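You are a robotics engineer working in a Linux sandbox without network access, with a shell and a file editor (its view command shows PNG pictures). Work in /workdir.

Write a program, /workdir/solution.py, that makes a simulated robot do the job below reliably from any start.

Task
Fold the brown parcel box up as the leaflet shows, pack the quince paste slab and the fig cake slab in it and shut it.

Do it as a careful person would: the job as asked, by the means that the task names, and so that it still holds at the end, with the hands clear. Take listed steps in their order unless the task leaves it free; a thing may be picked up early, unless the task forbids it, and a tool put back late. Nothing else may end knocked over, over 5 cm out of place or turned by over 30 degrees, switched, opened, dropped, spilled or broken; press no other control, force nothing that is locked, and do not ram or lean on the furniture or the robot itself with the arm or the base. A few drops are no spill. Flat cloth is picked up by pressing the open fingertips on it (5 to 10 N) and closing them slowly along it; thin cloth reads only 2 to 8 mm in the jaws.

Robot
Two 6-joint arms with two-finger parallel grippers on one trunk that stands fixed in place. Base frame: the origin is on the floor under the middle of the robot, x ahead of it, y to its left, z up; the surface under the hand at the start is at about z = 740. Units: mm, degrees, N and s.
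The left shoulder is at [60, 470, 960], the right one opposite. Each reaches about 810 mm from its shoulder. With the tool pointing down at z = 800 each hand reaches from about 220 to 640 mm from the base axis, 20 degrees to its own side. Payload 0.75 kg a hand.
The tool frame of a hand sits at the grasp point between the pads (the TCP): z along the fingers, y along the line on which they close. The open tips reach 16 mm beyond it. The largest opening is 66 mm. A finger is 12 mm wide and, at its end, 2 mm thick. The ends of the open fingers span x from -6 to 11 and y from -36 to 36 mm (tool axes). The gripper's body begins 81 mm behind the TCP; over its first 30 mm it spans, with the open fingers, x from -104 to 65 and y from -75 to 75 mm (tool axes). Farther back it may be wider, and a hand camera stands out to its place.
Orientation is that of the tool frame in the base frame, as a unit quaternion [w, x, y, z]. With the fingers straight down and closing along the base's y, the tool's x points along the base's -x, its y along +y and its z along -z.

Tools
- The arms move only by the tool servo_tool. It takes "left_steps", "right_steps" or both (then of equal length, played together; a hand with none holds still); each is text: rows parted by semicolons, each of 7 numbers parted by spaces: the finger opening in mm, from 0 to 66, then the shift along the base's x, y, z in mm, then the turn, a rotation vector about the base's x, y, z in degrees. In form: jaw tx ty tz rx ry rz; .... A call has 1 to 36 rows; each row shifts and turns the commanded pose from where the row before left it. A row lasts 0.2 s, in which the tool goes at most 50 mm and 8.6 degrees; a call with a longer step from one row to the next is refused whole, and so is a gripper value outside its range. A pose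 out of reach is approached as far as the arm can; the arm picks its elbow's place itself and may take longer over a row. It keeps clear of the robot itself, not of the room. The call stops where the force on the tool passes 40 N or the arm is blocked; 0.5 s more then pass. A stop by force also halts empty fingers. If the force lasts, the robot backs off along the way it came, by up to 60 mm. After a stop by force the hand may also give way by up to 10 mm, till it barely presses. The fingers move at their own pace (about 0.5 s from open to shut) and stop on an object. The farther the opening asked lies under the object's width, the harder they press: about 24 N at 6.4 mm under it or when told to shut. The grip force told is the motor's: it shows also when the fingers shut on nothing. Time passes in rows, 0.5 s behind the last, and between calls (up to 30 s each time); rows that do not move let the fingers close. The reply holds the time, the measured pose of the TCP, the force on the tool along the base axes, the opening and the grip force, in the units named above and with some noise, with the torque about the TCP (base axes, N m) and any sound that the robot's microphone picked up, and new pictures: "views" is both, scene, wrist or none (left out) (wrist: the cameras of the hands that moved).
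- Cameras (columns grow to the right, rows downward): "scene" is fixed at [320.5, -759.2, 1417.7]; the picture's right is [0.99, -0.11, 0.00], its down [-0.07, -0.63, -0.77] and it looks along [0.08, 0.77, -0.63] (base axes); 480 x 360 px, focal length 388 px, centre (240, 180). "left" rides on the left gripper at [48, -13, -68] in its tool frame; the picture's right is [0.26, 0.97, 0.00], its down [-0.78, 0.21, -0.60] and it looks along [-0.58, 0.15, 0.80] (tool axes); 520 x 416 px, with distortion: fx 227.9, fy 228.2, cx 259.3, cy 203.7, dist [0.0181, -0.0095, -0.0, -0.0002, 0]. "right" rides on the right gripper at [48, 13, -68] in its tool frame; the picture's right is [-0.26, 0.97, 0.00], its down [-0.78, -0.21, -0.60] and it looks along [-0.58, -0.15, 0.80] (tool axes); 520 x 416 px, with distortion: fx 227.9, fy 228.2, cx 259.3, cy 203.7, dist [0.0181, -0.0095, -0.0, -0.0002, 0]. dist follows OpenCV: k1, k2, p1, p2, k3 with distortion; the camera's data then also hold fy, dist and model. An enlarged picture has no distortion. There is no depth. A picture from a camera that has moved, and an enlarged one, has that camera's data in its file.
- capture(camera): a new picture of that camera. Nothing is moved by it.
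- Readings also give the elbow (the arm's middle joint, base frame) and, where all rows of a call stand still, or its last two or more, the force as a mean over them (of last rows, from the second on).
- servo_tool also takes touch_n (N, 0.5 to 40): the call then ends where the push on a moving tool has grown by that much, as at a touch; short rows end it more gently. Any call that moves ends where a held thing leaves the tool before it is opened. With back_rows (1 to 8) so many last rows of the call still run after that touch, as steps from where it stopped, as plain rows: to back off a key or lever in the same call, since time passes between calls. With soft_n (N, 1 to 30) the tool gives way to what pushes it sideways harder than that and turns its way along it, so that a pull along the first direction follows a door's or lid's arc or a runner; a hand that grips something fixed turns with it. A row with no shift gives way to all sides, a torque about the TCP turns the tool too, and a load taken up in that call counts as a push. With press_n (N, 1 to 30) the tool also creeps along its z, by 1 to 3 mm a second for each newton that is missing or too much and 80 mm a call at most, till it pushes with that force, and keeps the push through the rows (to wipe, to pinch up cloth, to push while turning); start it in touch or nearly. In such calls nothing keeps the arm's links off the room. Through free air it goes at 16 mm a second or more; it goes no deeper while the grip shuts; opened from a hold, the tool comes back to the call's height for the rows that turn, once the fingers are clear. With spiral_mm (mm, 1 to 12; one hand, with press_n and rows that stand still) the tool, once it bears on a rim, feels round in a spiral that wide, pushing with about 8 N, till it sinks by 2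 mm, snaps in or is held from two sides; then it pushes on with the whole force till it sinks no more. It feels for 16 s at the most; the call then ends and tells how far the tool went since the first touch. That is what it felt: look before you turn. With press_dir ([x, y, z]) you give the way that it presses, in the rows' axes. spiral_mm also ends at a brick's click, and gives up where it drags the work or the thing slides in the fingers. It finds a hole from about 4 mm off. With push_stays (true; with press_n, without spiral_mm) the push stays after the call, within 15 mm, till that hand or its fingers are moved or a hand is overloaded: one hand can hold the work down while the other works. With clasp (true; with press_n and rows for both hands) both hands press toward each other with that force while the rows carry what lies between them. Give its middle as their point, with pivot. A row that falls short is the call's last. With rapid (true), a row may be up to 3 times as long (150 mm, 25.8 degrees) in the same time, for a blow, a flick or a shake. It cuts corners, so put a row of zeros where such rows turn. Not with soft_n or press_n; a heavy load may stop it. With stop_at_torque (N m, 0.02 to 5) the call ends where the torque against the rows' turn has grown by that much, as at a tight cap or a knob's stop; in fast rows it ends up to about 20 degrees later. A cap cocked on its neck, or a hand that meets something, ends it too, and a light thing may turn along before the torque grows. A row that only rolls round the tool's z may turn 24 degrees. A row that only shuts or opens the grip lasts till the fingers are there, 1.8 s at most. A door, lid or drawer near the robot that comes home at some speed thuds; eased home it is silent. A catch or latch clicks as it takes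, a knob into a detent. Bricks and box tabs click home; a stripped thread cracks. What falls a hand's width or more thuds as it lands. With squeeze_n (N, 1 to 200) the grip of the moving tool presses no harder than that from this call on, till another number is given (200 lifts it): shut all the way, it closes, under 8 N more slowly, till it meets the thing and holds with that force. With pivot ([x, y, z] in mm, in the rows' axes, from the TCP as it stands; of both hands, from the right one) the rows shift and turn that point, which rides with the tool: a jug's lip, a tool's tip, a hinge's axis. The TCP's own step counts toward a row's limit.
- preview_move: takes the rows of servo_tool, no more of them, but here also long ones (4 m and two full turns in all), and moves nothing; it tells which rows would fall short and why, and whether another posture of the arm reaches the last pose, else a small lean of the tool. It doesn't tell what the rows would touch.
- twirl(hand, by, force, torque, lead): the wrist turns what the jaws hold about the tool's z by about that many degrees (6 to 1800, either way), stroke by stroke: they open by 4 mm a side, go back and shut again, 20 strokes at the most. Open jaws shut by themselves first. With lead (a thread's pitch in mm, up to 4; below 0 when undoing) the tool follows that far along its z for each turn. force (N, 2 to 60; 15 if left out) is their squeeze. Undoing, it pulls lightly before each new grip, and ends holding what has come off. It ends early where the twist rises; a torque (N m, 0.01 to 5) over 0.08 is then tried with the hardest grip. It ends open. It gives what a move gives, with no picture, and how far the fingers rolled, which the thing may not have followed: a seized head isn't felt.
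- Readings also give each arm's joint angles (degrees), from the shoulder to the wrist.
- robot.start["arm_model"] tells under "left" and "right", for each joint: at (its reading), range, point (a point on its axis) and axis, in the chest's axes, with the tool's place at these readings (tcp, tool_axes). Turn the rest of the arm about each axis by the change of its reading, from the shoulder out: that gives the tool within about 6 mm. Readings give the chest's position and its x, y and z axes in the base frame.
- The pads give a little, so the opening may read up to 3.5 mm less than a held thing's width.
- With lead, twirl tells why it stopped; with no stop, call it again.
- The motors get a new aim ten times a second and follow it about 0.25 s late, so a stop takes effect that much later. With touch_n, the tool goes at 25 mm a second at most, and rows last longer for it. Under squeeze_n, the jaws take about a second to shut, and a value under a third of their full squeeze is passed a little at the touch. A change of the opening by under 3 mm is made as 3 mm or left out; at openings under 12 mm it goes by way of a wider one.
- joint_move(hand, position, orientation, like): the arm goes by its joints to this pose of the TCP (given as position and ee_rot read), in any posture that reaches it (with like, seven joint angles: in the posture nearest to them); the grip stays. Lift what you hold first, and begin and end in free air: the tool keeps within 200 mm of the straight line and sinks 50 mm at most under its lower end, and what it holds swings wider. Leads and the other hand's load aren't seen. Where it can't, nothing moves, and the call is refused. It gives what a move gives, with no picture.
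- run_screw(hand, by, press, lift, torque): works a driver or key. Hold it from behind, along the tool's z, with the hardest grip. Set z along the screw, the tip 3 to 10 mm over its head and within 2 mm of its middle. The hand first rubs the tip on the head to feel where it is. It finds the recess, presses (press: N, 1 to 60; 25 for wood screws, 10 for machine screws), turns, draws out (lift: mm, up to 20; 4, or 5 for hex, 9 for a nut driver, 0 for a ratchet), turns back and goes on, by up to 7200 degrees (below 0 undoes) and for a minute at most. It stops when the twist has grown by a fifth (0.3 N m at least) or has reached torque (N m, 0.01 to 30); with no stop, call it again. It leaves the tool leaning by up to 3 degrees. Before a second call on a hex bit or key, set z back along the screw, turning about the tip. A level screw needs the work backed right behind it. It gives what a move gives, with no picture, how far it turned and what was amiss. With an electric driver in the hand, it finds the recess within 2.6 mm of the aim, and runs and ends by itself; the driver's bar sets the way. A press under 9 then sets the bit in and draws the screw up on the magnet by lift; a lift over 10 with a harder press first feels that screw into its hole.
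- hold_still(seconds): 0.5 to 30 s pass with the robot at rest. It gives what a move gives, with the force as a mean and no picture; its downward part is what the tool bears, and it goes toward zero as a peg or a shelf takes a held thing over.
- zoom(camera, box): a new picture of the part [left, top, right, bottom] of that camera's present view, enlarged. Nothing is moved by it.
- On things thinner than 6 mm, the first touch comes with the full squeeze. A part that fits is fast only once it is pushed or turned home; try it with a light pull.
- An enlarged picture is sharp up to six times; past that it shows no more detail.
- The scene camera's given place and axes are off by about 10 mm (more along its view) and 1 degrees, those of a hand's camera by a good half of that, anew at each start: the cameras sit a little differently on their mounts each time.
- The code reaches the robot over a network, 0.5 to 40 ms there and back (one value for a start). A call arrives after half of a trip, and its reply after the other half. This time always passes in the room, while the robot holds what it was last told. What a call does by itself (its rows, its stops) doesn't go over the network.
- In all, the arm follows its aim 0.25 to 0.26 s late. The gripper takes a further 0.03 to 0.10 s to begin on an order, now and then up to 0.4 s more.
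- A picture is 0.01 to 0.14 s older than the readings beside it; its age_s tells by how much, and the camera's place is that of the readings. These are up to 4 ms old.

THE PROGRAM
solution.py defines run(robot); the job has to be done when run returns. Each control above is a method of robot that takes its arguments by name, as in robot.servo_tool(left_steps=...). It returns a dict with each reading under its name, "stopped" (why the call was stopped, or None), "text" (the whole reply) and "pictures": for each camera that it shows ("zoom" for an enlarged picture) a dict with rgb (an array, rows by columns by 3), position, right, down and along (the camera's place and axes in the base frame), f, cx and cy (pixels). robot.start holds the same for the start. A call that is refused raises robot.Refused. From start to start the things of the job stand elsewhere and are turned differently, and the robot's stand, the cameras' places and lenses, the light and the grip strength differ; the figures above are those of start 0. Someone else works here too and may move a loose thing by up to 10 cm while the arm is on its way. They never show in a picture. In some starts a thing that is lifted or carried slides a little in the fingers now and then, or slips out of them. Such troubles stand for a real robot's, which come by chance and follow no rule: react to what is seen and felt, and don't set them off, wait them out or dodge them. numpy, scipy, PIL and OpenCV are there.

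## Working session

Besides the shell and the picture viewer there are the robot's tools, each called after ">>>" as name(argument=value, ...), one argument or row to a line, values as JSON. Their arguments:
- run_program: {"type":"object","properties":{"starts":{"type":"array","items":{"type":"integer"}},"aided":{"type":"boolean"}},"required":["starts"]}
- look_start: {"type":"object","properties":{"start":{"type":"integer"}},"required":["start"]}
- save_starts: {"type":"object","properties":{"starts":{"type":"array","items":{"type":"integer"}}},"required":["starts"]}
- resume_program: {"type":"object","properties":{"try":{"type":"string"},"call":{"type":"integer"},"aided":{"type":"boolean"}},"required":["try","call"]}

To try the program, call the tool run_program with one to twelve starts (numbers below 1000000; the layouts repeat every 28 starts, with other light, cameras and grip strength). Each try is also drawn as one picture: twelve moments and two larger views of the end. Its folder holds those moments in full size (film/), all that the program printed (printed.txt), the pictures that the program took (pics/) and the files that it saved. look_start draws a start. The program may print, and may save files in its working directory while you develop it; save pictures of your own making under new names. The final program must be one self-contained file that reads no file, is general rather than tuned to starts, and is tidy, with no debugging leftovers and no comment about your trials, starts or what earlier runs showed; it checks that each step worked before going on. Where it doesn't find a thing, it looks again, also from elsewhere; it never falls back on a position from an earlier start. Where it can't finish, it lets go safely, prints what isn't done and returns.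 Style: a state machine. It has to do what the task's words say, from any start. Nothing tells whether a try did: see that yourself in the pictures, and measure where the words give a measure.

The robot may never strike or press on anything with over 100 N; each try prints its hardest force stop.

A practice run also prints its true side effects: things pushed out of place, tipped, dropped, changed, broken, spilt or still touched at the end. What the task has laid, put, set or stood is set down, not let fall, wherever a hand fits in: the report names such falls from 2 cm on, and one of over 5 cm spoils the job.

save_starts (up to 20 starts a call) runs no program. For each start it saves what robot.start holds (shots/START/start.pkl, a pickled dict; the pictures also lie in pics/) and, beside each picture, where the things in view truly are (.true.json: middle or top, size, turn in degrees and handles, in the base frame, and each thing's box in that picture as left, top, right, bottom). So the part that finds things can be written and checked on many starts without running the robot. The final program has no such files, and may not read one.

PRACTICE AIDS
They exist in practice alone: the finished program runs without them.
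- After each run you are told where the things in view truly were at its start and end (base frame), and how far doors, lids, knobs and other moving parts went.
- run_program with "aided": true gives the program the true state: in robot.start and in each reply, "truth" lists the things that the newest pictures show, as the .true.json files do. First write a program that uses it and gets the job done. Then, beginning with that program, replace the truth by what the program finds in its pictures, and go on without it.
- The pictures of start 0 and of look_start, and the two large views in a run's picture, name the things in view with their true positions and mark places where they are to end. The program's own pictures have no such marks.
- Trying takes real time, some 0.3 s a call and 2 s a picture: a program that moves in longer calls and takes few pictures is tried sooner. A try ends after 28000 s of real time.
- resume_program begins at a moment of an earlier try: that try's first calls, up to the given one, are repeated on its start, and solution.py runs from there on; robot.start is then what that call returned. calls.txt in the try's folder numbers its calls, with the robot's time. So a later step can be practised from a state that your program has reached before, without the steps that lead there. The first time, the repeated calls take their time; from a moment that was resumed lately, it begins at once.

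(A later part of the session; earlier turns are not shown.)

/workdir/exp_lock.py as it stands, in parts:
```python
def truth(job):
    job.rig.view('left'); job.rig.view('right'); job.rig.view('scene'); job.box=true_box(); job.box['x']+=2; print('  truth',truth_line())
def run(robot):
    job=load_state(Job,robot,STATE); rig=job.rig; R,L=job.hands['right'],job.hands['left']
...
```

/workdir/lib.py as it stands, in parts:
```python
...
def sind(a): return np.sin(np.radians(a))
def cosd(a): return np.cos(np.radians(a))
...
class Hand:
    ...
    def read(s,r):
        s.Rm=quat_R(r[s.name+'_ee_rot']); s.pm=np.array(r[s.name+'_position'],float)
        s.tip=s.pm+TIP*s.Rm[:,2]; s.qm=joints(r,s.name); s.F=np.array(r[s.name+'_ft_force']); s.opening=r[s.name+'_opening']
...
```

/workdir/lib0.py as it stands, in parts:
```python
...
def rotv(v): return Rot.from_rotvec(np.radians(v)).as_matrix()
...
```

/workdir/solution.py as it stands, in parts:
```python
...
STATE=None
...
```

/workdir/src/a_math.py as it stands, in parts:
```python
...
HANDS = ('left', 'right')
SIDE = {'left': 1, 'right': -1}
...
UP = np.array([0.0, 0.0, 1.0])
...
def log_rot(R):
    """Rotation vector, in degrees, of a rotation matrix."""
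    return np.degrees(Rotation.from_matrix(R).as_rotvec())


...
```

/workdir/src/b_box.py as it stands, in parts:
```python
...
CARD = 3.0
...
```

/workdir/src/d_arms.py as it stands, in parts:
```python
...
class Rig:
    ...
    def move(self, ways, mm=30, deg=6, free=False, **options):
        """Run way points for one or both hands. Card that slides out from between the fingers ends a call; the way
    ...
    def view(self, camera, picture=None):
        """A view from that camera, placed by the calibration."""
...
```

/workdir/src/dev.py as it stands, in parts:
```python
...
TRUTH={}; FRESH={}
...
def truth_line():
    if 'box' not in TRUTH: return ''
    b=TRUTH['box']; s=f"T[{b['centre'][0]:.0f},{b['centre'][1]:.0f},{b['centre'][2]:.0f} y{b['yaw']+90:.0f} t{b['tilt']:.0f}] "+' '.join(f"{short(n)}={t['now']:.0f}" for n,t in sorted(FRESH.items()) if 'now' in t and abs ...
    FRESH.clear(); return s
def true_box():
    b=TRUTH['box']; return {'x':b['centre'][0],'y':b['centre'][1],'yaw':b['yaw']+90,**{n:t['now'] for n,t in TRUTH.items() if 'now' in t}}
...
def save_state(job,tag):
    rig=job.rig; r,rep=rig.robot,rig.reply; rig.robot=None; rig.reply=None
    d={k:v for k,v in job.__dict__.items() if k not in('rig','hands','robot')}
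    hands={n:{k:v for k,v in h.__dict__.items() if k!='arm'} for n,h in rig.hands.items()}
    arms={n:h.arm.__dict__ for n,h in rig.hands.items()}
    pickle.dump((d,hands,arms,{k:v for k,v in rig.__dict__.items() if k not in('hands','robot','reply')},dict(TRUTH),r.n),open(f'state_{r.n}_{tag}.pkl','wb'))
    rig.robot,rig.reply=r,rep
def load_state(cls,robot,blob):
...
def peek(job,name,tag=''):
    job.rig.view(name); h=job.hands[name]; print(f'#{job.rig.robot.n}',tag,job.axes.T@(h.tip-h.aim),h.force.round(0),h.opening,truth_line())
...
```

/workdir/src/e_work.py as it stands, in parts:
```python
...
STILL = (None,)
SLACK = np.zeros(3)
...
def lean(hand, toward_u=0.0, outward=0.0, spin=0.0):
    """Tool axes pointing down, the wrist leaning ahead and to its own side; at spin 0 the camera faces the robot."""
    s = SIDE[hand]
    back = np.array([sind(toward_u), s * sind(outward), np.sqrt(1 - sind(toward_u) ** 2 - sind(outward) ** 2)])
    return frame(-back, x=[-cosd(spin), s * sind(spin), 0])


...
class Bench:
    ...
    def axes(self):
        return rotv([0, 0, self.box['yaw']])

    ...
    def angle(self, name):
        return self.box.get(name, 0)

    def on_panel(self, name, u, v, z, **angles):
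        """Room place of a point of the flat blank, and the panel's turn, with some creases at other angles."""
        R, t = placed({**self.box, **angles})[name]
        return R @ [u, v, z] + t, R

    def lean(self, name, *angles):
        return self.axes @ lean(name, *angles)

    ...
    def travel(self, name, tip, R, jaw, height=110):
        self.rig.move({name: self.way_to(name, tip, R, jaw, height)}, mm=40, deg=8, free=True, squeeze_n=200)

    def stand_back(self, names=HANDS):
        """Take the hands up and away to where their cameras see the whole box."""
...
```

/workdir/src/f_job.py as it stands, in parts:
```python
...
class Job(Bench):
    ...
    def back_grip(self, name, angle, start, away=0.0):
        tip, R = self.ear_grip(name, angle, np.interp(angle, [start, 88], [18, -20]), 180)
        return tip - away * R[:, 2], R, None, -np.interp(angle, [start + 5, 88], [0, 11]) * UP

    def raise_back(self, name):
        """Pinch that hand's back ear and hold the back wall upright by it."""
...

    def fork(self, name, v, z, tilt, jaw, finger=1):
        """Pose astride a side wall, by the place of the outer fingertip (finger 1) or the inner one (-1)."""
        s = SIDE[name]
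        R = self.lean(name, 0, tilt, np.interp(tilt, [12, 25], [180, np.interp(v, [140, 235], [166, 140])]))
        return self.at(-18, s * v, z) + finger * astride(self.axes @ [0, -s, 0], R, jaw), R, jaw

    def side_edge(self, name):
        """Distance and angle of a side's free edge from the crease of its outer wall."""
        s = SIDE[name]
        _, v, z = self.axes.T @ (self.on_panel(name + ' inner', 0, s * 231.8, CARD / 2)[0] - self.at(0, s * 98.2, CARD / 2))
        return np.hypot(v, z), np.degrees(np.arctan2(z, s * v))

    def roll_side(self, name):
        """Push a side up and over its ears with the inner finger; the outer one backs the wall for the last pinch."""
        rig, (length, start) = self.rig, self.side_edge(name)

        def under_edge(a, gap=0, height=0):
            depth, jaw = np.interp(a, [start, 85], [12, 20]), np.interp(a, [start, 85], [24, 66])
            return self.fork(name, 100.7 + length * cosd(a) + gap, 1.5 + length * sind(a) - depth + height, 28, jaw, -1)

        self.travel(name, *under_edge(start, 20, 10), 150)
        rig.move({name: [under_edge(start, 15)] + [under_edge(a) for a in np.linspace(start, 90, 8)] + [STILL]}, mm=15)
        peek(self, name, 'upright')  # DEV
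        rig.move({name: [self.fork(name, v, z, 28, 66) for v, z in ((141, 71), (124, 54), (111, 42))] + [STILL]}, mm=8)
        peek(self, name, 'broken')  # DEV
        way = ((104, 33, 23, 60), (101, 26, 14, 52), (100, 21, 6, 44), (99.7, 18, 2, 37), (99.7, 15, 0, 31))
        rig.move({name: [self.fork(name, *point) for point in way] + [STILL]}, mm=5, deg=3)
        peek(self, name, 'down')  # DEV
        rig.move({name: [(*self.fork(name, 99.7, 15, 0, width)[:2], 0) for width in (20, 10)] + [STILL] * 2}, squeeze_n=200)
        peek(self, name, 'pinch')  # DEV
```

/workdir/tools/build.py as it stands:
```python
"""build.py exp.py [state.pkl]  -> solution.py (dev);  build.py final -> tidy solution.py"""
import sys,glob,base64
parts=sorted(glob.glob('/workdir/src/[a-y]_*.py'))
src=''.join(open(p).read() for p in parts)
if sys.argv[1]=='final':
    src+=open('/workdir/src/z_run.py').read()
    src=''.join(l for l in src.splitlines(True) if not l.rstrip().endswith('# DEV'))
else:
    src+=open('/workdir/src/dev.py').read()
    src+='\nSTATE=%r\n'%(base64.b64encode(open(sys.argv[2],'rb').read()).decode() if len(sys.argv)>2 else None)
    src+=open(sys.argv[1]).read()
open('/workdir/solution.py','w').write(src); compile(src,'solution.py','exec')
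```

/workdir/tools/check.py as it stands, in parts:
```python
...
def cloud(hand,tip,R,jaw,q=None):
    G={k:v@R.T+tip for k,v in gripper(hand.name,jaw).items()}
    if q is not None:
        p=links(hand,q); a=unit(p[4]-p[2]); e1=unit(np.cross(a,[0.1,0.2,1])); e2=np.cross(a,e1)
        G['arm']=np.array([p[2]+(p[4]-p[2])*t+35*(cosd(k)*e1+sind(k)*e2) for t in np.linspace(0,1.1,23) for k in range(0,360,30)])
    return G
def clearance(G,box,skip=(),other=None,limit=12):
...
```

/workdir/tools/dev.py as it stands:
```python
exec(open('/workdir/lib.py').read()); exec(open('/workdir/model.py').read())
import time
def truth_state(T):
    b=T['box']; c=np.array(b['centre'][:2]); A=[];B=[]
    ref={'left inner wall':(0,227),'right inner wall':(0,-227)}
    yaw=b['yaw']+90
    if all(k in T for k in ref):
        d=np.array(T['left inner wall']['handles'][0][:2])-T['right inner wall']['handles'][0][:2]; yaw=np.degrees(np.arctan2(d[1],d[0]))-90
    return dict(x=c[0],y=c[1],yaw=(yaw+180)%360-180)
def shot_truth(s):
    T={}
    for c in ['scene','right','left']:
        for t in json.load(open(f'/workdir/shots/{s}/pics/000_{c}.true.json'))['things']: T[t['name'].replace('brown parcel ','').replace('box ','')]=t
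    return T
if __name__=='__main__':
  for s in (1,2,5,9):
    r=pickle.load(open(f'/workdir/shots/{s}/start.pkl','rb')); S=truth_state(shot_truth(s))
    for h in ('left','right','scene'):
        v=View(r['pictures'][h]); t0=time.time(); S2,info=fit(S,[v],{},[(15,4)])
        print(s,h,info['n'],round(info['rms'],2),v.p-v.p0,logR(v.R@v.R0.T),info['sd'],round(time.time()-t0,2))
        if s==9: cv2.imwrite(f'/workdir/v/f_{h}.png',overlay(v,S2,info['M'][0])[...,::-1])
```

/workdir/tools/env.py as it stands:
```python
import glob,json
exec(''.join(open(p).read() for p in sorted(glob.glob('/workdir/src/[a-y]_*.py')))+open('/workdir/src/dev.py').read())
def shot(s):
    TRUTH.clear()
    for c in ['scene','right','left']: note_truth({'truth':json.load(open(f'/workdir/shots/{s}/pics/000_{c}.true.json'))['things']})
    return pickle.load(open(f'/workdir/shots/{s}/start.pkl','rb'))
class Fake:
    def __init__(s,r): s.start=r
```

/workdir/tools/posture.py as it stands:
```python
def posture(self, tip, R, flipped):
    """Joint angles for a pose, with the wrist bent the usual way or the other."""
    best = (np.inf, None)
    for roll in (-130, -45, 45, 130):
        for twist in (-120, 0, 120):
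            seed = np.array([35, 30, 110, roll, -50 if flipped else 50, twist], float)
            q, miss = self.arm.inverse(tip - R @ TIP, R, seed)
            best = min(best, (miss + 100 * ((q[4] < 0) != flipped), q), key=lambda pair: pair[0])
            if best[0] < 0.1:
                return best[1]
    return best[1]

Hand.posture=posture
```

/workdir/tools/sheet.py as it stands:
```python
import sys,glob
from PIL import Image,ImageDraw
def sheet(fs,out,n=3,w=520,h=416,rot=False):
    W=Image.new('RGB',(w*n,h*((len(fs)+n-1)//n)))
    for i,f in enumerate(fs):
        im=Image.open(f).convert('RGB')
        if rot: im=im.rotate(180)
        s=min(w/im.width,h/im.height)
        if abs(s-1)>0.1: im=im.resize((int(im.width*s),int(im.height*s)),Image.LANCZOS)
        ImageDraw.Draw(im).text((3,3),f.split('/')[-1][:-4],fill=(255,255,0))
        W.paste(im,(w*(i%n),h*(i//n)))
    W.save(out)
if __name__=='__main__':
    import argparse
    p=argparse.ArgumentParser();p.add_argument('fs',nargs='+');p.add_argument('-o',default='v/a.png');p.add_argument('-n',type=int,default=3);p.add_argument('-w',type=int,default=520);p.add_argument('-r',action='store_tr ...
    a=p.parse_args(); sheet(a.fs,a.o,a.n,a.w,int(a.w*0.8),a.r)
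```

View /workdir/v/a.png

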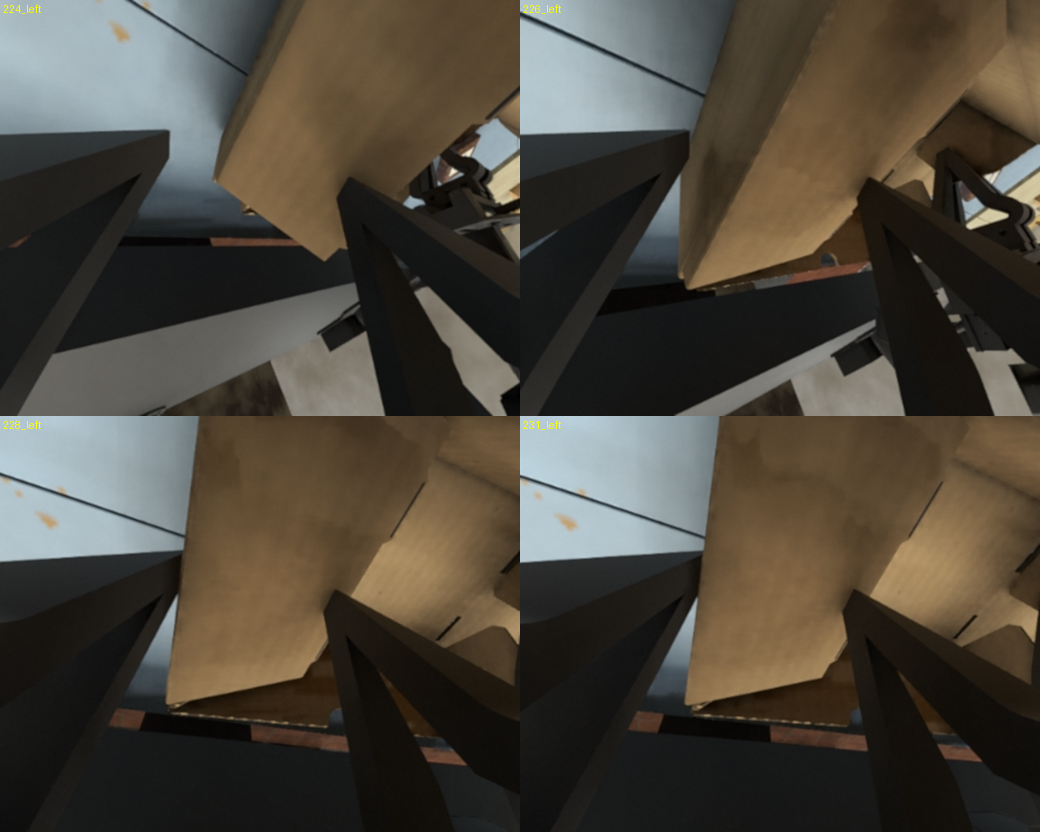

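```bash
cd /workdir && ls runs/076_start0/*.pkl && python3 - <<'EOF'
s=open('src/f_job.py').read()
i=s.index("    def roll_side")
s=s[:i]+'''    def roll_side(self, name):
        """Push a side up and over its ears with the inner finger; the outer one keeps the outer wall upright."""
        rig, (length, start) = self.rig, self.side_edge(name)

        def under_edge(a, gap=0, height=0):
            depth, jaw = np.interp(a, [start, 85], [16, 28]), np.interp(a, [start, 85], [24, 66])
            return self.fork(name, 100.7 + length * cosd(a) + gap, 1.5 + length * sind(a) - depth + height, 28, jaw, -1)

        def between(outer, inner):
            v, z = np.subtract(inner, outer)
            return self.fork(name, *outer, np.degrees(np.arctan2(z, -v)), min(66, np.hypot(v, z)))

        self.travel(name, *under_edge(start, 20, 10), 150)
        rig.move({name: [under_edge(start, 15)] + [under_edge(a) for a in np.linspace(start, 90, 8)] + [STILL]}, mm=15)
        peek(self, name, 'upright')  # DEV
        over = (((136, 57), (78, 88)), ((112, 56), (66, 82)), ((99, 56), (56.5, 80)))
        rig.move({name: [between(*tips) for tips in over] + [STILL]}, mm=8)
        peek(self, name, 'broken')  # DEV
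        down = (((99.5, 46), (57, 64)), ((99.7, 37), (65, 47.5)), ((99.7, 32), (73, 37)), ((99.7, 29), (81, 31)), ((99.7, 20), (83, 20)))
        rig.move({name: [between(*tips) for tips in down[:2]] + [STILL]}, mm=5, deg=3)  # DEV
        peek(self, name, 'half'); down = down[2:]  # DEV
        rig.move({name: [between(*tips) for tips in down] + [STILL]}, mm=5, deg=3)
        peek(self, name, 'down')  # DEV
        rig.move({name: [(*self.fork(name, 99.7, 20, 0, 10)[:2], 0), STILL, STILL]}, squeeze_n=200)
        peek(self, name, 'pinch')  # DEV
'''
open('src/f_job.py','w').write(s)
open('src/dev.py','a').write('''def truth(job):
    job.rig.view('left'); job.rig.view('right'); job.rig.view('scene'); job.box=true_box(); job.box['x']+=2; print('  truth',truth_line())
''')
EOF
tail -4 src/dev.py
cat > exp.py <<'EOF'
def run(robot):
    job=load_state(Job,robot,STATE); rig=job.rig; R,L=job.hands['right'],job.hands['left']
    for i in range(4):
        rig.move({'right':[(R.aim+UP*2.5,),STILL,STILL]},mm=2); peek(job,'right','ease')
        if TRUTH['back']['now']<90: break
    truth(job); save_state(job,'eased')
    job.roll_side('left'); save_state(job,'pinch')
    rig.move({'left':[(None,None,24),STILL,STILL]}); peek(job,'left','open')
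EOF
python3 tools/build.py exp.py runs/076_start0/state_*_held.pkl
```

```text
runs/076_start0/state_167_lside.pkl
runs/076_start0/state_189_held.pkl
runs/076_start0/state_198_pinch.pkl
def new_job(robot):
    note_truth(robot.start); return Job(Counted(robot))
def truth(job):
    job.rig.view('left'); job.rig.view('right'); job.rig.view('scene'); job.box=true_box(); job.box['x']+=2; print('  truth',truth_line())
```

>>> resume_program(
  try="076_start0",
  call=189,
  aided=true,
)

```text
start 0: the program ran to its end; ended at 332 s after 24 calls; force stops 0; side effects: sweet box right back ear is still touched; sweet box left side is still touched; sweet box left inner is still touched; picture: runs/077_start0/film.png
truly, at the start (base frame, mm): brown parcel box middle [331.0, 38.0, 741.0], turned -89.0 degrees; quince paste slab middle [463.0, 295.0, 750.0], turned -106.0 degrees; brown parcel box inside top [335.0, 38.0, 743.0], turned -89.0 degrees; fig cake slab middle [377.0, -335.0, 750.0], turned -114.0 degrees; brown parcel box left back ear middle [416.0, 160.0, 741.0], turned to 0.0 degrees (shut 90.0, open 0.0); brown parcel box right wall top middle [334.0, -129.0, 741.0], turned to 0.0 degrees (shut 90.0, open 0.0); brown parcel box right inner wall middle [335.0, -164.0, 741.0], turned to 0.0 degrees (shut 90.0, open 0.0); brown parcel box left wall top middle [327.0, 205.0, 741.0], turned to 0.0 degrees (shut 90.0, open 0.0); brown parcel box left inner wall middle [326.0, 240.0, 741.0], turned to 0.0 degrees (shut 90.0, open 0.0); brown parcel box right outer wall middle [334.0, -93.0, 741.0], turned to -0.0 degrees (shut 90.0, open 0.0); brown parcel box left outer wall middle [328.0, 169.0, 741.0], turned to -0.0 degrees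 (shut 90.0, open 0.0); brown parcel box right front ear middle [246.0, -84.0, 741.0], turned to -0.0 degrees (shut 90.0, open 0.0); brown parcel box left lid wing middle [505.0, 153.0, 741.0], turned to 0.0 degrees (shut 90.0, open 0.0); brown parcel box right back ear middle [421.0, -80.0, 741.0], turned to 0.0 degrees (shut 90.0, open 0.0); brown parcel box left front ear middle [241.0, 156.0, 741.0], turned to -0.0 degrees (shut 90.0, open 0.0); brown parcel box back wall middle [420.0, 40.0, 741.0], turned to -0.0 degrees (shut 90.0, open 0.0)
truly, at the end (base frame, mm): brown parcel box middle [340.0, -41.0, 742.0], turned -87.0 degrees; quince paste slab middle [463.0, 295.0, 750.0], turned -106.0 degrees; brown parcel box inside top [344.0, -41.0, 743.0], turned -87.0 degrees; fig cake slab middle [377.0, -335.0, 750.0], turned -114.0 degrees; brown parcel box right back ear middle [377.0, -135.0, 773.0], turned to 88.3 degrees (shut 90.0, open 0.0); brown parcel box left wall top middle [336.0, 56.0, 810.0], turned to 28.4 degrees (shut 90.0, open 0.0); brown parcel box left inner wall middle [337.0, 34.0, 788.0], turned to 111.8 degrees (shut 90.0, open 0.0); brown parcel box left front ear middle [292.0, 52.0, 780.0], turned to 89.3 degrees (shut 90.0, open 0.0); brown parcel box left outer wall middle [336.0, 57.0, 774.0], turned to 89.5 degrees (shut 90.0, open 0.0); brown parcel box right outer wall middle [346.0, -172.0, 742.0], turned to 0.1 degrees (shut 90.0, open 0.0); brown parcel box right front ear middle [301.0, -139.0, 780.0], turned to 86.6 degrees (shut 90.0, open 0.0); brown parcel box right wall top middle [348.0, -208.0, 742.0], turned to 0.1 degrees (shut 90.0, open 0.0); brown parcel box right lid wing middle [405.0, -149.0, 862.0],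 turned to 0.0 degrees (shut 90.0, open 0.0); brown parcel box left lid wing middle [394.0, 73.0, 862.0], turned to 0.0 degrees (shut 90.0, open 0.0); brown parcel box front wall middle [272.0, -44.0, 772.0], turned to 69.0 degrees (shut 90.0, open 0.0); brown parcel box back wall middle [398.0, -38.0, 774.0], turned to 88.9 degrees (shut 90.0, open 0.0)
truly, parts that move: brown parcel box left back ear turns from 90 (shut) to 0 (open) degrees: 0 at the start, 0 to 90.1 on the way, 90.1 at the end; brown parcel box right wall top turns from 90 (shut) to 0 (open) degrees: 0 at the start, 0 to 0.1 on the way, 0.1 at the end; brown parcel box right inner wall turns from 90 (shut) to 0 (open) degrees: 0 at the start, 0 to 0 on the way, -0 at the end; brown parcel box left wall top turns from 90 (shut) to 0 (open) degrees: 0 at the start, 0 to 28.4 on the way, 28.4 at the end; brown parcel box left inner wall turns from 90 (shut) to 0 (open) degrees: 0 at the start, -0.1 to 119.5 on the way, 111.8 at the end; brown parcel box right outer wall turns from 90 (shut) to 0 (open) degrees: -0 at the start, -0 to 0.2 on the way, 0.1 at the end; brown parcel box left outer wall turns from 90 (shut) to 0 (open) degrees: -0 at the start, -0 to 90.4 on the way, 89.5 at the end; brown parcel box right front ear turns from 90 (shut) to 0 (open) degrees: -0 at the start, -0 to 86.6 on the way, 86.6 at the end
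#191 ease [-9.6 -8.4 -8.9] [0. 1. 0.] 2.1 T[339,-38,741 y4 t0] back=92 front=69 lbe=88 rbe=88 rfe=87
#193 ease [-10.3  -8.8 -11.1] [-1. -1.  1.] 2.1 T[339,-38,741 y4 t0] back=92 front=69 lbe=88 rbe=88 rfe=87
#195 ease [-10.5  -9.  -13.5] [ 0.  2. -0.] 2.1 T[339,-38,741 y3 t0] back=91 front=69 lbe=88 rbe=88 rfe=87
#197 ease [-10.8  -9.2 -15. ] [-1. -0. -1.] 2.1 T[339,-38,742 y3 t1] back=90 front=69 lbe=88 rbe=88 rfe=87
  truth T[339,-38,742 y3 t1] back=90 front=69 lbe=88 rbe=88 rfe=87
#203 upright [ 1.1 -0.1 -0.3] [-3.  6.  2.] 64.3 T[339,-39,742 y3 t1] back=90 front=69 lbe=88 lfe=90 li=54 lo=67 lt=7 rbe=88 rfe=87
#205 broken [ 1.8  0.8 -0.3] [-3.  6.  4.] 49.8 T[340,-39,742 y3 t0] back=91 lbe=90 lfe=90 li=75 lo=90 lt=10 rbe=87 rfe=87
#207 half [ 3.2 -1.7  3.2] [-2.  6.  5.] 34.9 T[341,-41,742 y3 t0] front=69 lbe=90 lfe=90 li=120 lo=90 lt=11 rbe=88 rfe=87
#209 down [  5.7 -10.4  24.5] [-6. 10. 23.] 27.9 T[340,-41,742 y3 t0] front=69 lbe=90 lfe=91 li=114 lo=90 lt=26 rbe=89 rfe=87
#211 pinch [  5.6 -12.9  24.3] [ 3. -9. 16.] 28.1 T[340,-41,742 y3 t0] front=69 lbe=90 lfe=89 li=113 lo=90 lt=28 rbe=88 rfe=87
#213 open [  5.7 -12.8  24.4] [-1. -2. 15.] 28.3 T[340,-41,742 y3 t0] front=69 lbe=90 lfe=89 li=112 lo=90 lt=28 rbe=88 rfe=87
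```

```bash
cd /workdir
cat tools/check.py; cat > /tmp/b.py <<'EOF'
exec(open('/workdir/tools/env.py').read())
from scipy.optimize import least_squares
name='right'; s=-1
for lam,psi,span in ((52,15,36),(52,15,30),(48,15,36),(52,10,36)):
    def parts(x):
        R=rotv([0,0,s*psi])@lean(name,0,lam,-90)@rotv([0,0,x[0]]); jaw=x[1]; out=[]
        for f,d in ((-1,x[2]),(1,x[3])):
            y=f*np.sign(R[0,1]); out.append(R@[-5-.404*d,y*(jaw/2+2+.445*d),-d])
        return R,out
    def res(x):
        R,(a,b)=parts(x); return [*(b-a-[span,0,0]),x[3]-11]
    x=least_squares(res,[0,20,15,15]).x; R,(a,b)=parts(x)
    back=-R[:,2]; print(lam,psi,span,x,'front contact from tip',a,'lean',np.degrees(np.arcsin(back[0])),np.degrees(np.arcsin(s*back[1])),[ (sp,np.linalg.norm(log_rot(R@lean(name,np.degrees(np.arcsin(back[0])),np.degrees(np.arcsin(s*back[1])),sp).T)).round(1)) for sp in (-112,-108,-104,-100)])
EOF
python3 /tmp/b.py
```

```text
exec(open('/workdir/tools/env.py').read())
exec(open('/workdir/tools/posture.py').read())
def _box(x,y,z,st=6):
    g=[np.linspace(a,b,max(2,int(abs(b-a)/st)+1)) for a,b in (x,y,z)]
    P=np.stack(np.meshgrid(*g,indexing='ij'),-1); m=np.ones(P.shape[:3],bool); m[1:-1,1:-1,1:-1]=False
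    return P[m]
def _finger():
    out=[]
    for z in np.r_[np.arange(0,30,2),np.arange(30,89,4)]:
        x0=np.interp(z,[0,65,73,74,88],[-1.5,-27.5,-27,-20,-20]); x1=np.interp(z,[0,50,62,73,74,88],[8.5,19,27.5,27,20,20])
        y0=np.interp(z,[0,72,88],[0,6.3,7]); y1=np.interp(z,[0,49,70,88],[1.2,23,26.5,26.5])
        out.append(_box((x0,x1),(y0,y1),(-z,-z),2 if z<30 else 4))
    return np.unique(np.vstack(out),axis=0)
FINGER=_finger()
def gripper(name,jaw):
    s=SIDE[name]
    parts={'f+':FINGER+[0,jaw/2,0],'f-':FINGER*[1,-1,1]-[0,jaw/2,0],'rail':_box((-19,19),(-76,76),(-113,-88)),'cam':_box((19,69),(-s*36,s*10),(-112,-78)),
           'block':np.vstack([_box((-115,-65),(-25,25),(-152,-110)),_box((-65,-39),(-20,20),(-150,-128))]),'body':_box((-39,30),(-35,35),(-235,-103),10)}
    return {k:v-[3.5,0,0] for k,v in parts.items()}
def poly_sd(P,poly):
    a=np.array(poly,float); b=np.roll(a,-1,0); d=b-a
    t=np.clip(((P[:,None]-a)*d).sum(-1)/(d*d).sum(-1),0,1); dist=np.linalg.norm(P[:,None]-a-t[...,None]*d,axis=-1).min(1)
    cr=((a[:,1]>P[:,None,1])!=(b[:,1]>P[:,None,1]))&(P[:,None,0]<a[:,0]+(P[:,None,1]-a[:,1])*d[:,0]/np.where(d[:,1]==0,1e-9,d[:,1]))
    return np.where(cr.sum(1)%2==1,-dist,dist)
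def links(hand,q):
    arm=hand.arm; R,t=np.eye(3),np.zeros(3); pts=[]
    for axis,point,turn in zip(arm.axes,arm.points,q-arm.at):
        pts.append(R@point+t); Q=rotv(axis*turn); R,t=R@Q,R@(point-Q@point)+t
    return pts
def cloud(hand,tip,R,jaw,q=None):
    G={k:v@R.T+tip for k,v in gripper(hand.name,jaw).items()}
    if q is not None:
        p=links(hand,q); a=unit(p[4]-p[2]); e1=unit(np.cross(a,[0.1,0.2,1])); e2=np.cross(a,e1)
        G['arm']=np.array([p[2]+(p[4]-p[2])*t+35*(cosd(k)*e1+sind(k)*e2) for t in np.linspace(0,1.1,23) for k in range(0,360,30)])
    return G
def clearance(G,box,skip=(),other=None,limit=12):
    places=placed(box); out={}
    for k,P in G.items():
        out[k,'table']=P[:,2].min()-TABLE
        d=np.c_[P[:,0]-180,P[:,2]-833,773-P[:,2]]; out[k,'platform']=(np.linalg.norm(np.maximum(d,0),axis=1)+np.minimum(d.max(1),0)).min()
        for n in NAMES:
            if n in skip: continue
            R,t=places[n]; L=(P-t)@R; dz=np.abs(L[:,2]-1.5)-1.5; near=dz<limit
            if near.any():
                sd=poly_sd(L[near,:2],PANELS[n][3]); d=np.c_[sd,dz[near]]; v=np.linalg.norm(np.maximum(d,0),axis=1)+np.minimum(d.max(1),0)
                if v.min()<0.5:
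                    ins=sd<0; v=np.minimum(v.min(),0)
                    if k[0]!='f' or 1:
                        cross=(np.abs(L[near,2]-1.5)<3)&ins
                        if cross.any() and (L[near,2][ins]>3).any() and (L[near,2][ins]<0).any(): v=min(v,sd[cross].min())
                out[k,n]=float(np.min(v))
        if other is not None:
            from scipy.spatial import cKDTree
            out[k,'other']=cKDTree(np.vstack(list(other.values()))).query(P)[0].min()-limit
    return ' '.join(f"{a}/{short(b)}:{v:.0f}" for (a,b),v in sorted(out.items(),key=lambda kv:kv[1]) if v<limit)
def fake_rig():
    return Rig(Fake(shot(0)))
def goto(hand,tip,R,jaw=None):
    hand.rows(hand.path([(tip,R,jaw)],30,6)); return hand.q
from scipy.spatial import cKDTree
def box_cloud(box,skip=(),step=5):
    places=placed(box); out=[]
    for n in NAMES:
        if n in skip: continue
        poly=np.array(PANELS[n][3],float); lo,hi=poly.min(0),poly.max(0)
        g=np.stack(np.meshgrid(*[np.linspace(a,b,int((b-a)/step)+2) for a,b in zip(lo,hi)]),-1).reshape(-1,2)
        g=g[poly_sd(g,poly)<0.1]; R,t=places[n]; out.append(np.c_[g,np.full(len(g),1.5)]@R.T+t)
    P=np.vstack(out); return P[P[:,2]>TABLE+5]
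def hand_cloud(hand,tip,R,jaw):
    return np.vstack(list(cloud(hand,tip,R,jaw,hand.posture(tip,R,False)).values()))
def platform_gap(P):
    d=np.c_[P[:,0]-180,P[:,2]-833,773-P[:,2]]; return (np.linalg.norm(np.maximum(d,0),axis=1)+np.minimum(d.max(1),0)).min()
def best_holder(job,name,obstacles,us,vs,tus=(-20,-10,0,10),tilts=(0,10,20,30,40,50),spins=(-100,-90,-60,-30,0,30,60,90,120,150,180),top=6):
    """obstacles: points in the room. Prints the best pose for each v."""
    tree=cKDTree(np.vstack(obstacles)); h=job.hands[name]; G=np.vstack([p[::2] for p in gripper(name,0).values()])
    for v in vs:
        out=[]
        for u in us:
            for tu in tus:
                for t in tilts:
                    for sp in spins:
                        P=G@job.lean(name,tu,t,sp).T+job.at(u,v,3)
                        out.append((min(tree.query(P,distance_upper_bound=40)[0].min(),platform_gap(P),40),u,tu,t,sp))
        out.sort(key=lambda r:-r[0]); n=0
        for c,u,tu,t,sp in out[:150]:
            tip,R=job.at(u,v,3),job.lean(name,tu,t,sp); q=h.posture(tip,R,False); p,Q=h.arm.forward(q)
            if np.linalg.norm(p+Q@TIP-tip)<0.5 and np.linalg.norm(log_rot(Q@R.T))<0.5 and q[4]>20 and abs(q[5])<165:
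                print(f'v={v} clear {c:.0f} u={u} lean({tu},{t},{sp})',q.round(0)); n+=1
                if n>=top: break
52 15 36 [-4.5 18.1 18.3 11. ] front contact from tip [-23.5 -17.5   0.3] lean -11.768168173480632 49.56656246613113 [(-112, np.float64(15.8)), (-108, np.float64(9.4)), (-104, np.float64(2.9)), (-100, np.float64(3.5))]
52 15 30 [-4.5 12.8 17.1 11. ] front contact from tip [-20.1 -17.    0.2] lean -11.768168173480632 49.56656246613113 [(-112, np.float64(15.8)), (-108, np.float64(9.4)), (-104, np.float64(2.9)), (-100, np.float64(3.5))]
48 15 36 [-5.6 18.3 17.9 11. ] front contact from tip [-23.1 -17.3   1.5] lean -11.089377511052236 45.87501641202071 [(-112, np.float64(16.0)), (-108, np.float64(10.1)), (-104, np.float64(4.1)), (-100, np.float64(1.8))]
52 10 36 [-3.  19.6 15.9 11. ] front contact from tip [-21.5 -16.7   0. ] lean -7.864836817248526 50.899336135153874 [(-112, np.float64(22.0)), (-108, np.float64(15.9)), (-104, np.float64(9.5)), (-100, np.float64(3.0))]
```

```bash
cd /workdir && python3 - <<'EOF'
s=open('src/f_job.py').read()
s=s.replace('''    def fork(self''','''    def brace(self, name):
        """Lay a finger across that hand's front ear and draw the front wall up by it, till the other finger lands on
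        the back ear. The two ears then form an arch with the hand as its keystone."""
        s, R, start = SIDE[name], self.lean(name, -12, 50, -102.5), self.angle('front')

        def place(angle):
            return self.on_panel(name + ' front ear', -109.7, s * 136.3, CARD / 2, front=angle)[0] + self.axes @ [23.5, -s * 17.5, 0]

        def push(angle):
            return self.axes @ rotv([0, angle - 52, 0]) @ [(angle - start) / 10, 0, -10]

        self.travel(name, place(start) + 15 * UP, R, 18, 130)
        way = [(place(a), R, None, push(a)) for a in np.linspace(start, 87, 8)]
        self.rig.move({name: [(place(start), R), way[0]]}, mm=5); peek(self, name, 'landed')  # DEV
        self.rig.move({name: way + [(None, None, None, -20 * UP), STILL]}, mm=5)
        peek(self, name, 'braced')  # DEV

    def fork(self''')
open('src/f_job.py','w').write(s)
EOF
cat > exp.py <<'EOF'
def run(robot):
    job=load_state(Job,robot,STATE); rig=job.rig; R,L=job.hands['right'],job.hands['left']
    job.stand_back(); truth(job)
    job.raise_back('left'); 
    for i in range(3):
        truth(job); e=87-job.box['back']
        if abs(e)<3: break
        rig.move({'left':[(L.aim-UP*e*0.6,),STILL,STILL]},mm=2)
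    save_state(job,'held')
    job.brace('right'); truth(job)
    rig.move({'left':[(L.tip,None,None,SLACK),(None,None,30),STILL,STILL,(L.tip-70*L.axes[:,2],)]},mm=20); truth(job)
    peek(job,'right','alone'); save_state(job,'braced')
EOF
python3 tools/build.py exp.py runs/076_start0/state_*_lside.pkl
cat > /tmp/c.py <<'EOF'
exec(open('/workdir/tools/check.py').read())
job=Job(Fake(shot(0))); 
for X in (345,378):
  job.box={'x':X,'y':-30 if X<350 else 0,'yaw':4,'back':88,'front':87,'left outer':31,'left inner':32,**{f'{h} {w} ear':88 for h in HANDS for w in('front','back')}}
  h=job.hands['right']; l=job.hands['left']
  tipL,RL=job.back_grip('left',88,34)[:2]; qL=l.posture(tipL,RL,False); GL=cloud(l,tipL,RL,3,qL); print('L',qL.round(0),clearance(GL,job.box))
  for f in (41,69,87):
    job.box['front']=f
    tip=job.on_panel('right front ear',-109.7,-136.3,1.5)[0]+job.axes@[23.5,17.5,0]; R=job.lean('right',-12,50,-102.5); q=h.posture(tip,R,False)
    print(f,q.round(0),clearance(cloud(h,tip,R,18,q),job.box,other=GL))
EOF
python3 /tmp/c.py
```

```text
L [ 62.  38.  91. -26.  46. -97.] f-/lbe:-1 f+/lbe:1 f-/lfe:2 f+/lfe:5 cam/lid:6 cam/lw:6
41 [ 42.  23. 135. 127.  37.  18.] f-/rfe:-4 f+/rfe:9
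69 [ 38.  25. 130. 119.  36.  23.] f-/rfe:0
87 [ 36.  28. 126. 116.  37.  25.] f-/rfe:0 f+/rbe:1 rail/rw:10
L [  56.   36.   94.  -26.   43. -102.] f-/lbe:-1 f+/lbe:1 f-/lfe:2 f+/lfe:5 cam/lid:6 cam/lw:6
41 [ 42.  27. 126. 120.  34.  26.] f-/rfe:-4 f+/rfe:9
69 [ 38.  29. 120. 112.  34.  32.] f-/rfe:0
87 [ 37.  33. 116. 109.  34.  34.] f-/rfe:0 f+/rbe:1 rail/rw:10
```

>>> resume_program(
  try="076_start0",
  call=167,
  aided=true,
)

```text
start 0: the program ran to its end; ended at 321 s after 35 calls; force stops 0; side effects: sweet box right front ear is still touched; sweet box right back ear is still touched; picture: runs/078_start0/film.png
truly, at the start (base frame, mm): brown parcel box middle [331.0, 38.0, 741.0], turned -89.0 degrees; quince paste slab middle [463.0, 295.0, 750.0], turned -106.0 degrees; brown parcel box inside top [335.0, 38.0, 743.0], turned -89.0 degrees; fig cake slab middle [377.0, -335.0, 750.0], turned -114.0 degrees; brown parcel box left back ear middle [416.0, 160.0, 741.0], turned to 0.0 degrees (shut 90.0, open 0.0); brown parcel box right wall top middle [334.0, -129.0, 741.0], turned to 0.0 degrees (shut 90.0, open 0.0); brown parcel box right inner wall middle [335.0, -164.0, 741.0], turned to 0.0 degrees (shut 90.0, open 0.0); brown parcel box left wall top middle [327.0, 205.0, 741.0], turned to 0.0 degrees (shut 90.0, open 0.0); brown parcel box left inner wall middle [326.0, 240.0, 741.0], turned to 0.0 degrees (shut 90.0, open 0.0); brown parcel box right outer wall middle [334.0, -93.0, 741.0], turned to -0.0 degrees (shut 90.0, open 0.0); brown parcel box left outer wall middle [328.0, 169.0, 741.0], turned to -0.0 degrees (shut 90.0, open 0.0); brown parcel box right front ear middle [246.0, -84.0, 741.0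], turned to -0.0 degrees (shut 90.0, open 0.0); brown parcel box left lid wing middle [505.0, 153.0, 741.0], turned to 0.0 degrees (shut 90.0, open 0.0); brown parcel box right back ear middle [421.0, -80.0, 741.0], turned to 0.0 degrees (shut 90.0, open 0.0); brown parcel box left front ear middle [241.0, 156.0, 741.0], turned to -0.0 degrees (shut 90.0, open 0.0); brown parcel box back wall middle [420.0, 40.0, 741.0], turned to -0.0 degrees (shut 90.0, open 0.0)
truly, at the end (base frame, mm): brown parcel box middle [342.0, -25.0, 742.0], turned -85.0 degrees; quince paste slab middle [463.0, 295.0, 750.0], turned -106.0 degrees; brown parcel box inside top [346.0, -25.0, 743.0], turned -85.0 degrees; fig cake slab middle [377.0, -335.0, 750.0], turned -114.0 degrees; brown parcel box right back ear middle [380.0, -118.0, 772.0], turned to 88.6 degrees (shut 90.0, open 0.0); brown parcel box right front ear middle [318.0, -125.0, 773.0], turned to 83.8 degrees (shut 90.0, open 0.0); brown parcel box right outer wall middle [353.0, -156.0, 742.0], turned to 0.1 degrees (shut 90.0, open 0.0); brown parcel box left lid wing middle [384.0, 89.0, 862.0], turned to 0.0 degrees (shut 90.0, open 0.0); brown parcel box left front ear middle [302.0, 67.0, 773.0], turned to 89.5 degrees (shut 90.0, open 0.0); brown parcel box right lid wing middle [403.0, -132.0, 862.0], turned to 0.0 degrees (shut 90.0, open 0.0); brown parcel box left back ear middle [364.0, 73.0, 772.0], turned to 87.8 degrees (shut 90.0, open 0.0); brown parcel box left inner wall middle [328.0, 148.0, 807.0], turned to 32.0 degrees (shut 90.0, open 0.0); brown parcel box left outer wall middle [332.0, 101.0, 758.0], turned to 30.6 degrees (shut 90.0, open 0.0); brown parcel box left wall top middle [329.0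, 131.0, 777.0], turned to 1.3 degrees (shut 90.0, open 0.0); brown parcel box right wall top middle [356.0, -192.0, 742.0], turned to 0.1 degrees (shut 90.0, open 0.0); brown parcel box back wall middle [397.0, -21.0, 774.0], turned to 92.4 degrees (shut 90.0, open 0.0)
truly, parts that move: brown parcel box left back ear turns from 90 (shut) to 0 (open) degrees: 0 at the start, 0 to 89.7 on the way, 87.8 at the end; brown parcel box right wall top turns from 90 (shut) to 0 (open) degrees: 0 at the start, 0 to 0.1 on the way, 0.1 at the end; brown parcel box right inner wall turns from 90 (shut) to 0 (open) degrees: 0 at the start, 0 to 0 on the way, -0 at the end; brown parcel box left wall top turns from 90 (shut) to 0 (open) degrees: 0 at the start, 0 to 8.6 on the way, 1.3 at the end; brown parcel box left inner wall turns from 90 (shut) to 0 (open) degrees: 0 at the start, -0.1 to 67.8 on the way, 32 at the end; brown parcel box right outer wall turns from 90 (shut) to 0 (open) degrees: -0 at the start, -0 to 0.2 on the way, 0.1 at the end; brown parcel box left outer wall turns from 90 (shut) to 0 (open) degrees: -0 at the start, -0 to 66.3 on the way, 30.6 at the end; brown parcel box right front ear turns from 90 (shut) to 0 (open) degrees: -0 at the start, -0 to 86.6 on the way, 83.8 at the end
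  truth T[348,-30,741 y4 t0] lbe=88 lfe=90 li=32 lo=31 rbe=89 rfe=87
#175 pinched [-1.9  0.8 -4.1] [ 8. -7.  0.] 2.0 T[348,-29,742 y4 t0] back=34 front=69 lbe=90 lfe=90 li=32 lo=31 rbe=89 rfe=87
#177 raised [3.4 3.4 3.9] [ 4. -5. 10.] 2.0 T[342,-26,741 y4 t0] back=74 front=69 lbe=89 lfe=90 li=32 lo=31 rbe=89 rfe=87
  truth T[342,-26,741 y4 t0] back=74 front=69 lbe=89 lfe=90 li=32 lo=31 rbe=89 rfe=87
  truth T[343,-26,741 y4 t0] back=92 front=69 lbe=89 lfe=90 li=32 lo=31 rbe=89
  truth T[343,-26,741 y4 t0] back=92 front=69 lbe=88 lfe=90 li=32 lo=31 rbe=89
#192 landed [ 1.   0.3 -0.6] [ 2. -1. 14.] 16.9 T[343,-26,741 y5 t0] back=92 front=69 lbe=87 lfe=90 li=32 lo=31 rbe=89 rfe=86
#194 braced [ 0.3 -1.  -1.6] [ 0. -0. 22.] 16.1 T[342,-26,742 y5 t0] back=92 front=88 lbe=88 lfe=90 li=32 lo=31 rbe=89 rfe=84
  truth T[342,-26,742 y5 t0] back=92 front=88 lbe=88 lfe=90 li=32 lo=31 rbe=89 rfe=84
  truth T[342,-25,742 y5 t0] back=92 lbe=88 lfe=90 li=32 lo=31 rbe=89 rfe=84
#202 alone [ 0.2 -1.1 -1.7] [-1. -2. 23.] 16.0 T[342,-25,742 y5 t0] back=92 lbe=88 lfe=90 li=32 lo=31 rbe=89 rfe=84
```

```bash
cd /workdir && cat >> src/f_job.py <<'EOF'

    def lock_side(self, name):
        """Press on the rolled side's top till its tabs click into the floor."""
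        s, R = SIDE[name], self.lean(name, -5, 0, 180)
        self.rig.move({name: [self.fork(name, 106, 20, 0, 24), STILL, STILL]})
        peek(self, name, 'open')  # DEV
        self.rig.move({name: [self.fork(name, 106, 85, 0, 24)]})
        peek(self, name, 'out')  # DEV
EOF
cat > exp.py <<'EOF'
def run(robot):
    job=load_state(Job,robot,STATE); rig=job.rig; R,L=job.hands['right'],job.hands['left']
    job.roll_side('left'); save_state(job,'pinch')
    job.lock_side('left'); truth(job); save_state(job,'out')
EOF
python3 tools/build.py exp.py runs/078_start0/state_*_braced.pkl; ls runs/078_start0/*.pkl
```

```text
runs/078_start0/state_189_held.pkl
runs/078_start0/state_202_braced.pkl
```

>>> resume_program(
  try="078_start0",
  call=202,
  aided=true,
)

```text
start 0: the program ran to its end; ended at 344 s after 22 calls; force stops 0; side effects: sweet box left side is still touched; sweet box left inner is still touched; sweet box right back ear is still touched; picture: runs/079_start0/film.png
truly, at the start (base frame, mm): brown parcel box middle [331.0, 38.0, 741.0], turned -89.0 degrees; quince paste slab middle [463.0, 295.0, 750.0], turned -106.0 degrees; brown parcel box inside top [335.0, 38.0, 743.0], turned -89.0 degrees; fig cake slab middle [377.0, -335.0, 750.0], turned -114.0 degrees; brown parcel box left back ear middle [416.0, 160.0, 741.0], turned to 0.0 degrees (shut 90.0, open 0.0); brown parcel box right wall top middle [334.0, -129.0, 741.0], turned to 0.0 degrees (shut 90.0, open 0.0); brown parcel box right inner wall middle [335.0, -164.0, 741.0], turned to 0.0 degrees (shut 90.0, open 0.0); brown parcel box left wall top middle [327.0, 205.0, 741.0], turned to 0.0 degrees (shut 90.0, open 0.0); brown parcel box left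 inner wall middle [326.0, 240.0, 741.0], turned to 0.0 degrees (shut 90.0, open 0.0); brown parcel box right outer wall middle [334.0, -93.0, 741.0], turned to -0.0 degrees (shut 90.0, open 0.0); brown parcel box left outer wall middle [328.0, 169.0, 741.0], turned to -0.0 degrees (shut 90.0, open 0.0); brown parcel box right front ear middle [246.0, -84.0, 741.0], turned to -0.0 degrees (shut 90.0, open 0.0); brown parcel box left lid wing middle [505.0, 153.0, 741.0], turned to 0.0 degrees (shut 90.0, open 0.0); brown parcel box right back ear middle [421.0, -80.0, 741.0], turned to 0.0 degrees (shut 90.0, open 0.0); brown parcel box left front ear middle [241.0, 156.0, 741.0], turned to -0.0 degrees (shut 90.0, open 0.0); brown parcel box back wall middle [420.0, 40.0, 741.0], turned to -0.0 degrees (shut 90.0, open 0.0)
truly, at the end (base frame, mm): brown parcel box middle [339.0, -9.0, 765.0], turned -86.0 degrees; brown parcel box inside top [343.0, -9.0, 767.0], turned -86.0 degrees; fig cake slab middle [377.0, -335.0, 750.0], turned -114.0 degrees; brown parcel box left front ear middle [299.0, 73.0, 820.0], turned to 89.3 degrees (shut 90.0, open 0.0); brown parcel box left inner wall middle [335.0, 60.0, 825.0], turned to 117.3 degrees (shut 90.0, open 0.0); brown parcel box left wall top middle [334.0, 70.0, 854.0], turned to 36.3 degrees (shut 90.0, open 0.0); brown parcel box left outer wall middle [333.0, 79.0, 820.0], turned to 88.9 degrees (shut 90.0, open 0.0); brown parcel box right back ear middle [382.0, -113.0, 775.0], turned to 75.4 degrees (shut 90.0, open 0.0); brown parcel box right front ear middle [311.0, -112.0, 777.0], turned to 89.4 degrees (shut 90.0, open 0.0); brown parcel box right outer wall middle [348.0, -137.0, 742.0], turned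 to 11.9 degrees (shut 90.0, open 0.0); brown parcel box right wall top middle [350.0, -173.0, 742.0], turned to 1.1 degrees (shut 90.0, open 0.0); brown parcel box right lid wing middle [418.0, -140.0, 856.0], turned to 0.0 degrees (shut 90.0, open 0.0); brown parcel box front wall middle [280.0, -20.0, 797.0], turned to 83.7 degrees (shut 90.0, open 0.0); brown parcel box right inner wall middle [352.0, -208.0, 741.0], turned to 0.2 degrees (shut 90.0, open 0.0); brown parcel box left lid wing middle [404.0, 76.0, 907.0], turned to -1.3 degrees (shut 90.0, open 0.0); brown parcel box back wall middle [400.0, -13.0, 797.0], turned to 83.7 degrees (shut 90.0, open 0.0)
truly, parts that move: brown parcel box left back ear turns from 90 (shut) to 0 (open) degrees: 0 at the start, 0 to 90.5 on the way, 89.3 at the end; brown parcel box right wall top turns from 90 (shut) to 0 (open) degrees: 0 at the start, 0 to 1.1 on the way, 1.1 at the end; brown parcel box right inner wall turns from 90 (shut) to 0 (open) degrees: 0 at the start, 0 to 0.2 on the way, 0.2 at the end; brown parcel box left wall top turns from 90 (shut) to 0 (open) degrees: 0 at the start, 0 to 55.5 on the way, 36.3 at the end; brown parcel box left inner wall turns from 90 (shut) to 0 (open) degrees: 0 at the start, 0 to 130 on the way, 117.3 at the end; brown parcel box right outer wall turns from 90 (shut) to 0 (open) degrees: -0 at the start, -0 to 11.9 on the way, 11.9 at the end; brown parcel box left outer wall turns from 90 (shut) to 0 (open) degrees: -0 at the start, -0 to 90.5 on the way, 88.9 at the end; brown parcel box right front ear turns from 90 (shut) to 0 (open) degrees: -0 at the start, -0 to 89.4 on the way, 89.4 at the end
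#205 upright [-0.2  0.4 -1. ] [-2.  6.  2.] 64.3 T[342,-26,742 y5 t0] back=92 front=88 lbe=89 lfe=90 li=61 lo=62 lt=9 lw=-2 rbe=89 rfe=84
#207 broken [ 0.3  2.9 -2.5] [-6. 12.  6.] 50.0 T[342,-26,741 y5 t0] front=88 lbe=89 lfe=90 li=86 lo=86 lt=5 lw=-3 rbe=89 rfe=84
NOTE stopped in row 7 (left hand): the held thing left the tool; the commanded pose is now the  []
#211 half [ 1.8 -0.5  1.4] [2. 1. 4.] 35.0 T[342,-26,741 y5 t0] front=87 lbe=90 lfe=90 li=121 lo=90 lt=11 rbe=90 rfe=85
NOTE stopped in row 9 (left hand): the held thing left the tool; the commanded pose is now the  []
#215 down [ 1.7 -1.6  3.5] [ 4. -2.  8.] 17.8 T[341,-25,741 y5 t0] back=88 front=86 lbe=90 lfe=90 li=129 lo=90 lt=39 rbe=83 rfe=89
#217 pinch [ 0.3 -0.9  1.1] [ 3. -4. -2.] 8.7 T[340,-25,742 y5 t0] back=88 front=86 lbe=90 lfe=90 li=123 lo=90 lt=56 rbe=82 rfe=89
#219 open [ 0.6 -2.8  4.4] [-4.  5.  1.] 24.6 T[341,-23,742 y5 t0] back=88 front=85 lbe=90 lfe=90 li=122 lo=90 lt=41 rbe=81 rfe=89
#221 out [-0.1  0.1 -5.6] [-1. -0. -5.] 24.4 T[339,-9,765 y4 t13] front=84 lbe=89 lfe=89 li=117 lo=89 lt=36 rbe=76 rfe=89 ro=12
  truth T[339,-9,765 y4 t13] back=84 front=84 lbe=89 lfe=89 li=117 lo=89 lt=36 rbe=75 rfe=89 ro=12
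```

```bash
cd /workdir && ls runs/079_start0; tail -18 runs/079_start0/calls.txt | cut -c1-260; python3 tools/sheet.py $(ls runs/079_start0/pics/*left.png | tail -7 | head -5) $(ls runs/079_start0/pics/*right.png | tail -1) -n 3 -w 440
```

```text
calls.txt
film
film.png
pics
printed.txt
solution.py
state_217_pinch.pkl
state_224_out.pkl
207 329.4 s capture
208 331.7 s servo_tool
209 332.8 s hold_still
210 333.5 s servo_tool
211 333.5 s capture
212 337.0 s servo_tool
213 338.1 s hold_still
214 338.8 s servo_tool
215 338.9 s capture
216 340.5 s servo_tool
217 340.6 s capture
218 341.7 s servo_tool
219 341.8 s capture
220 343.4 s servo_tool
221 343.5 s capture
222 343.6 s capture
223 343.6 s capture
224 343.7 s capture
```

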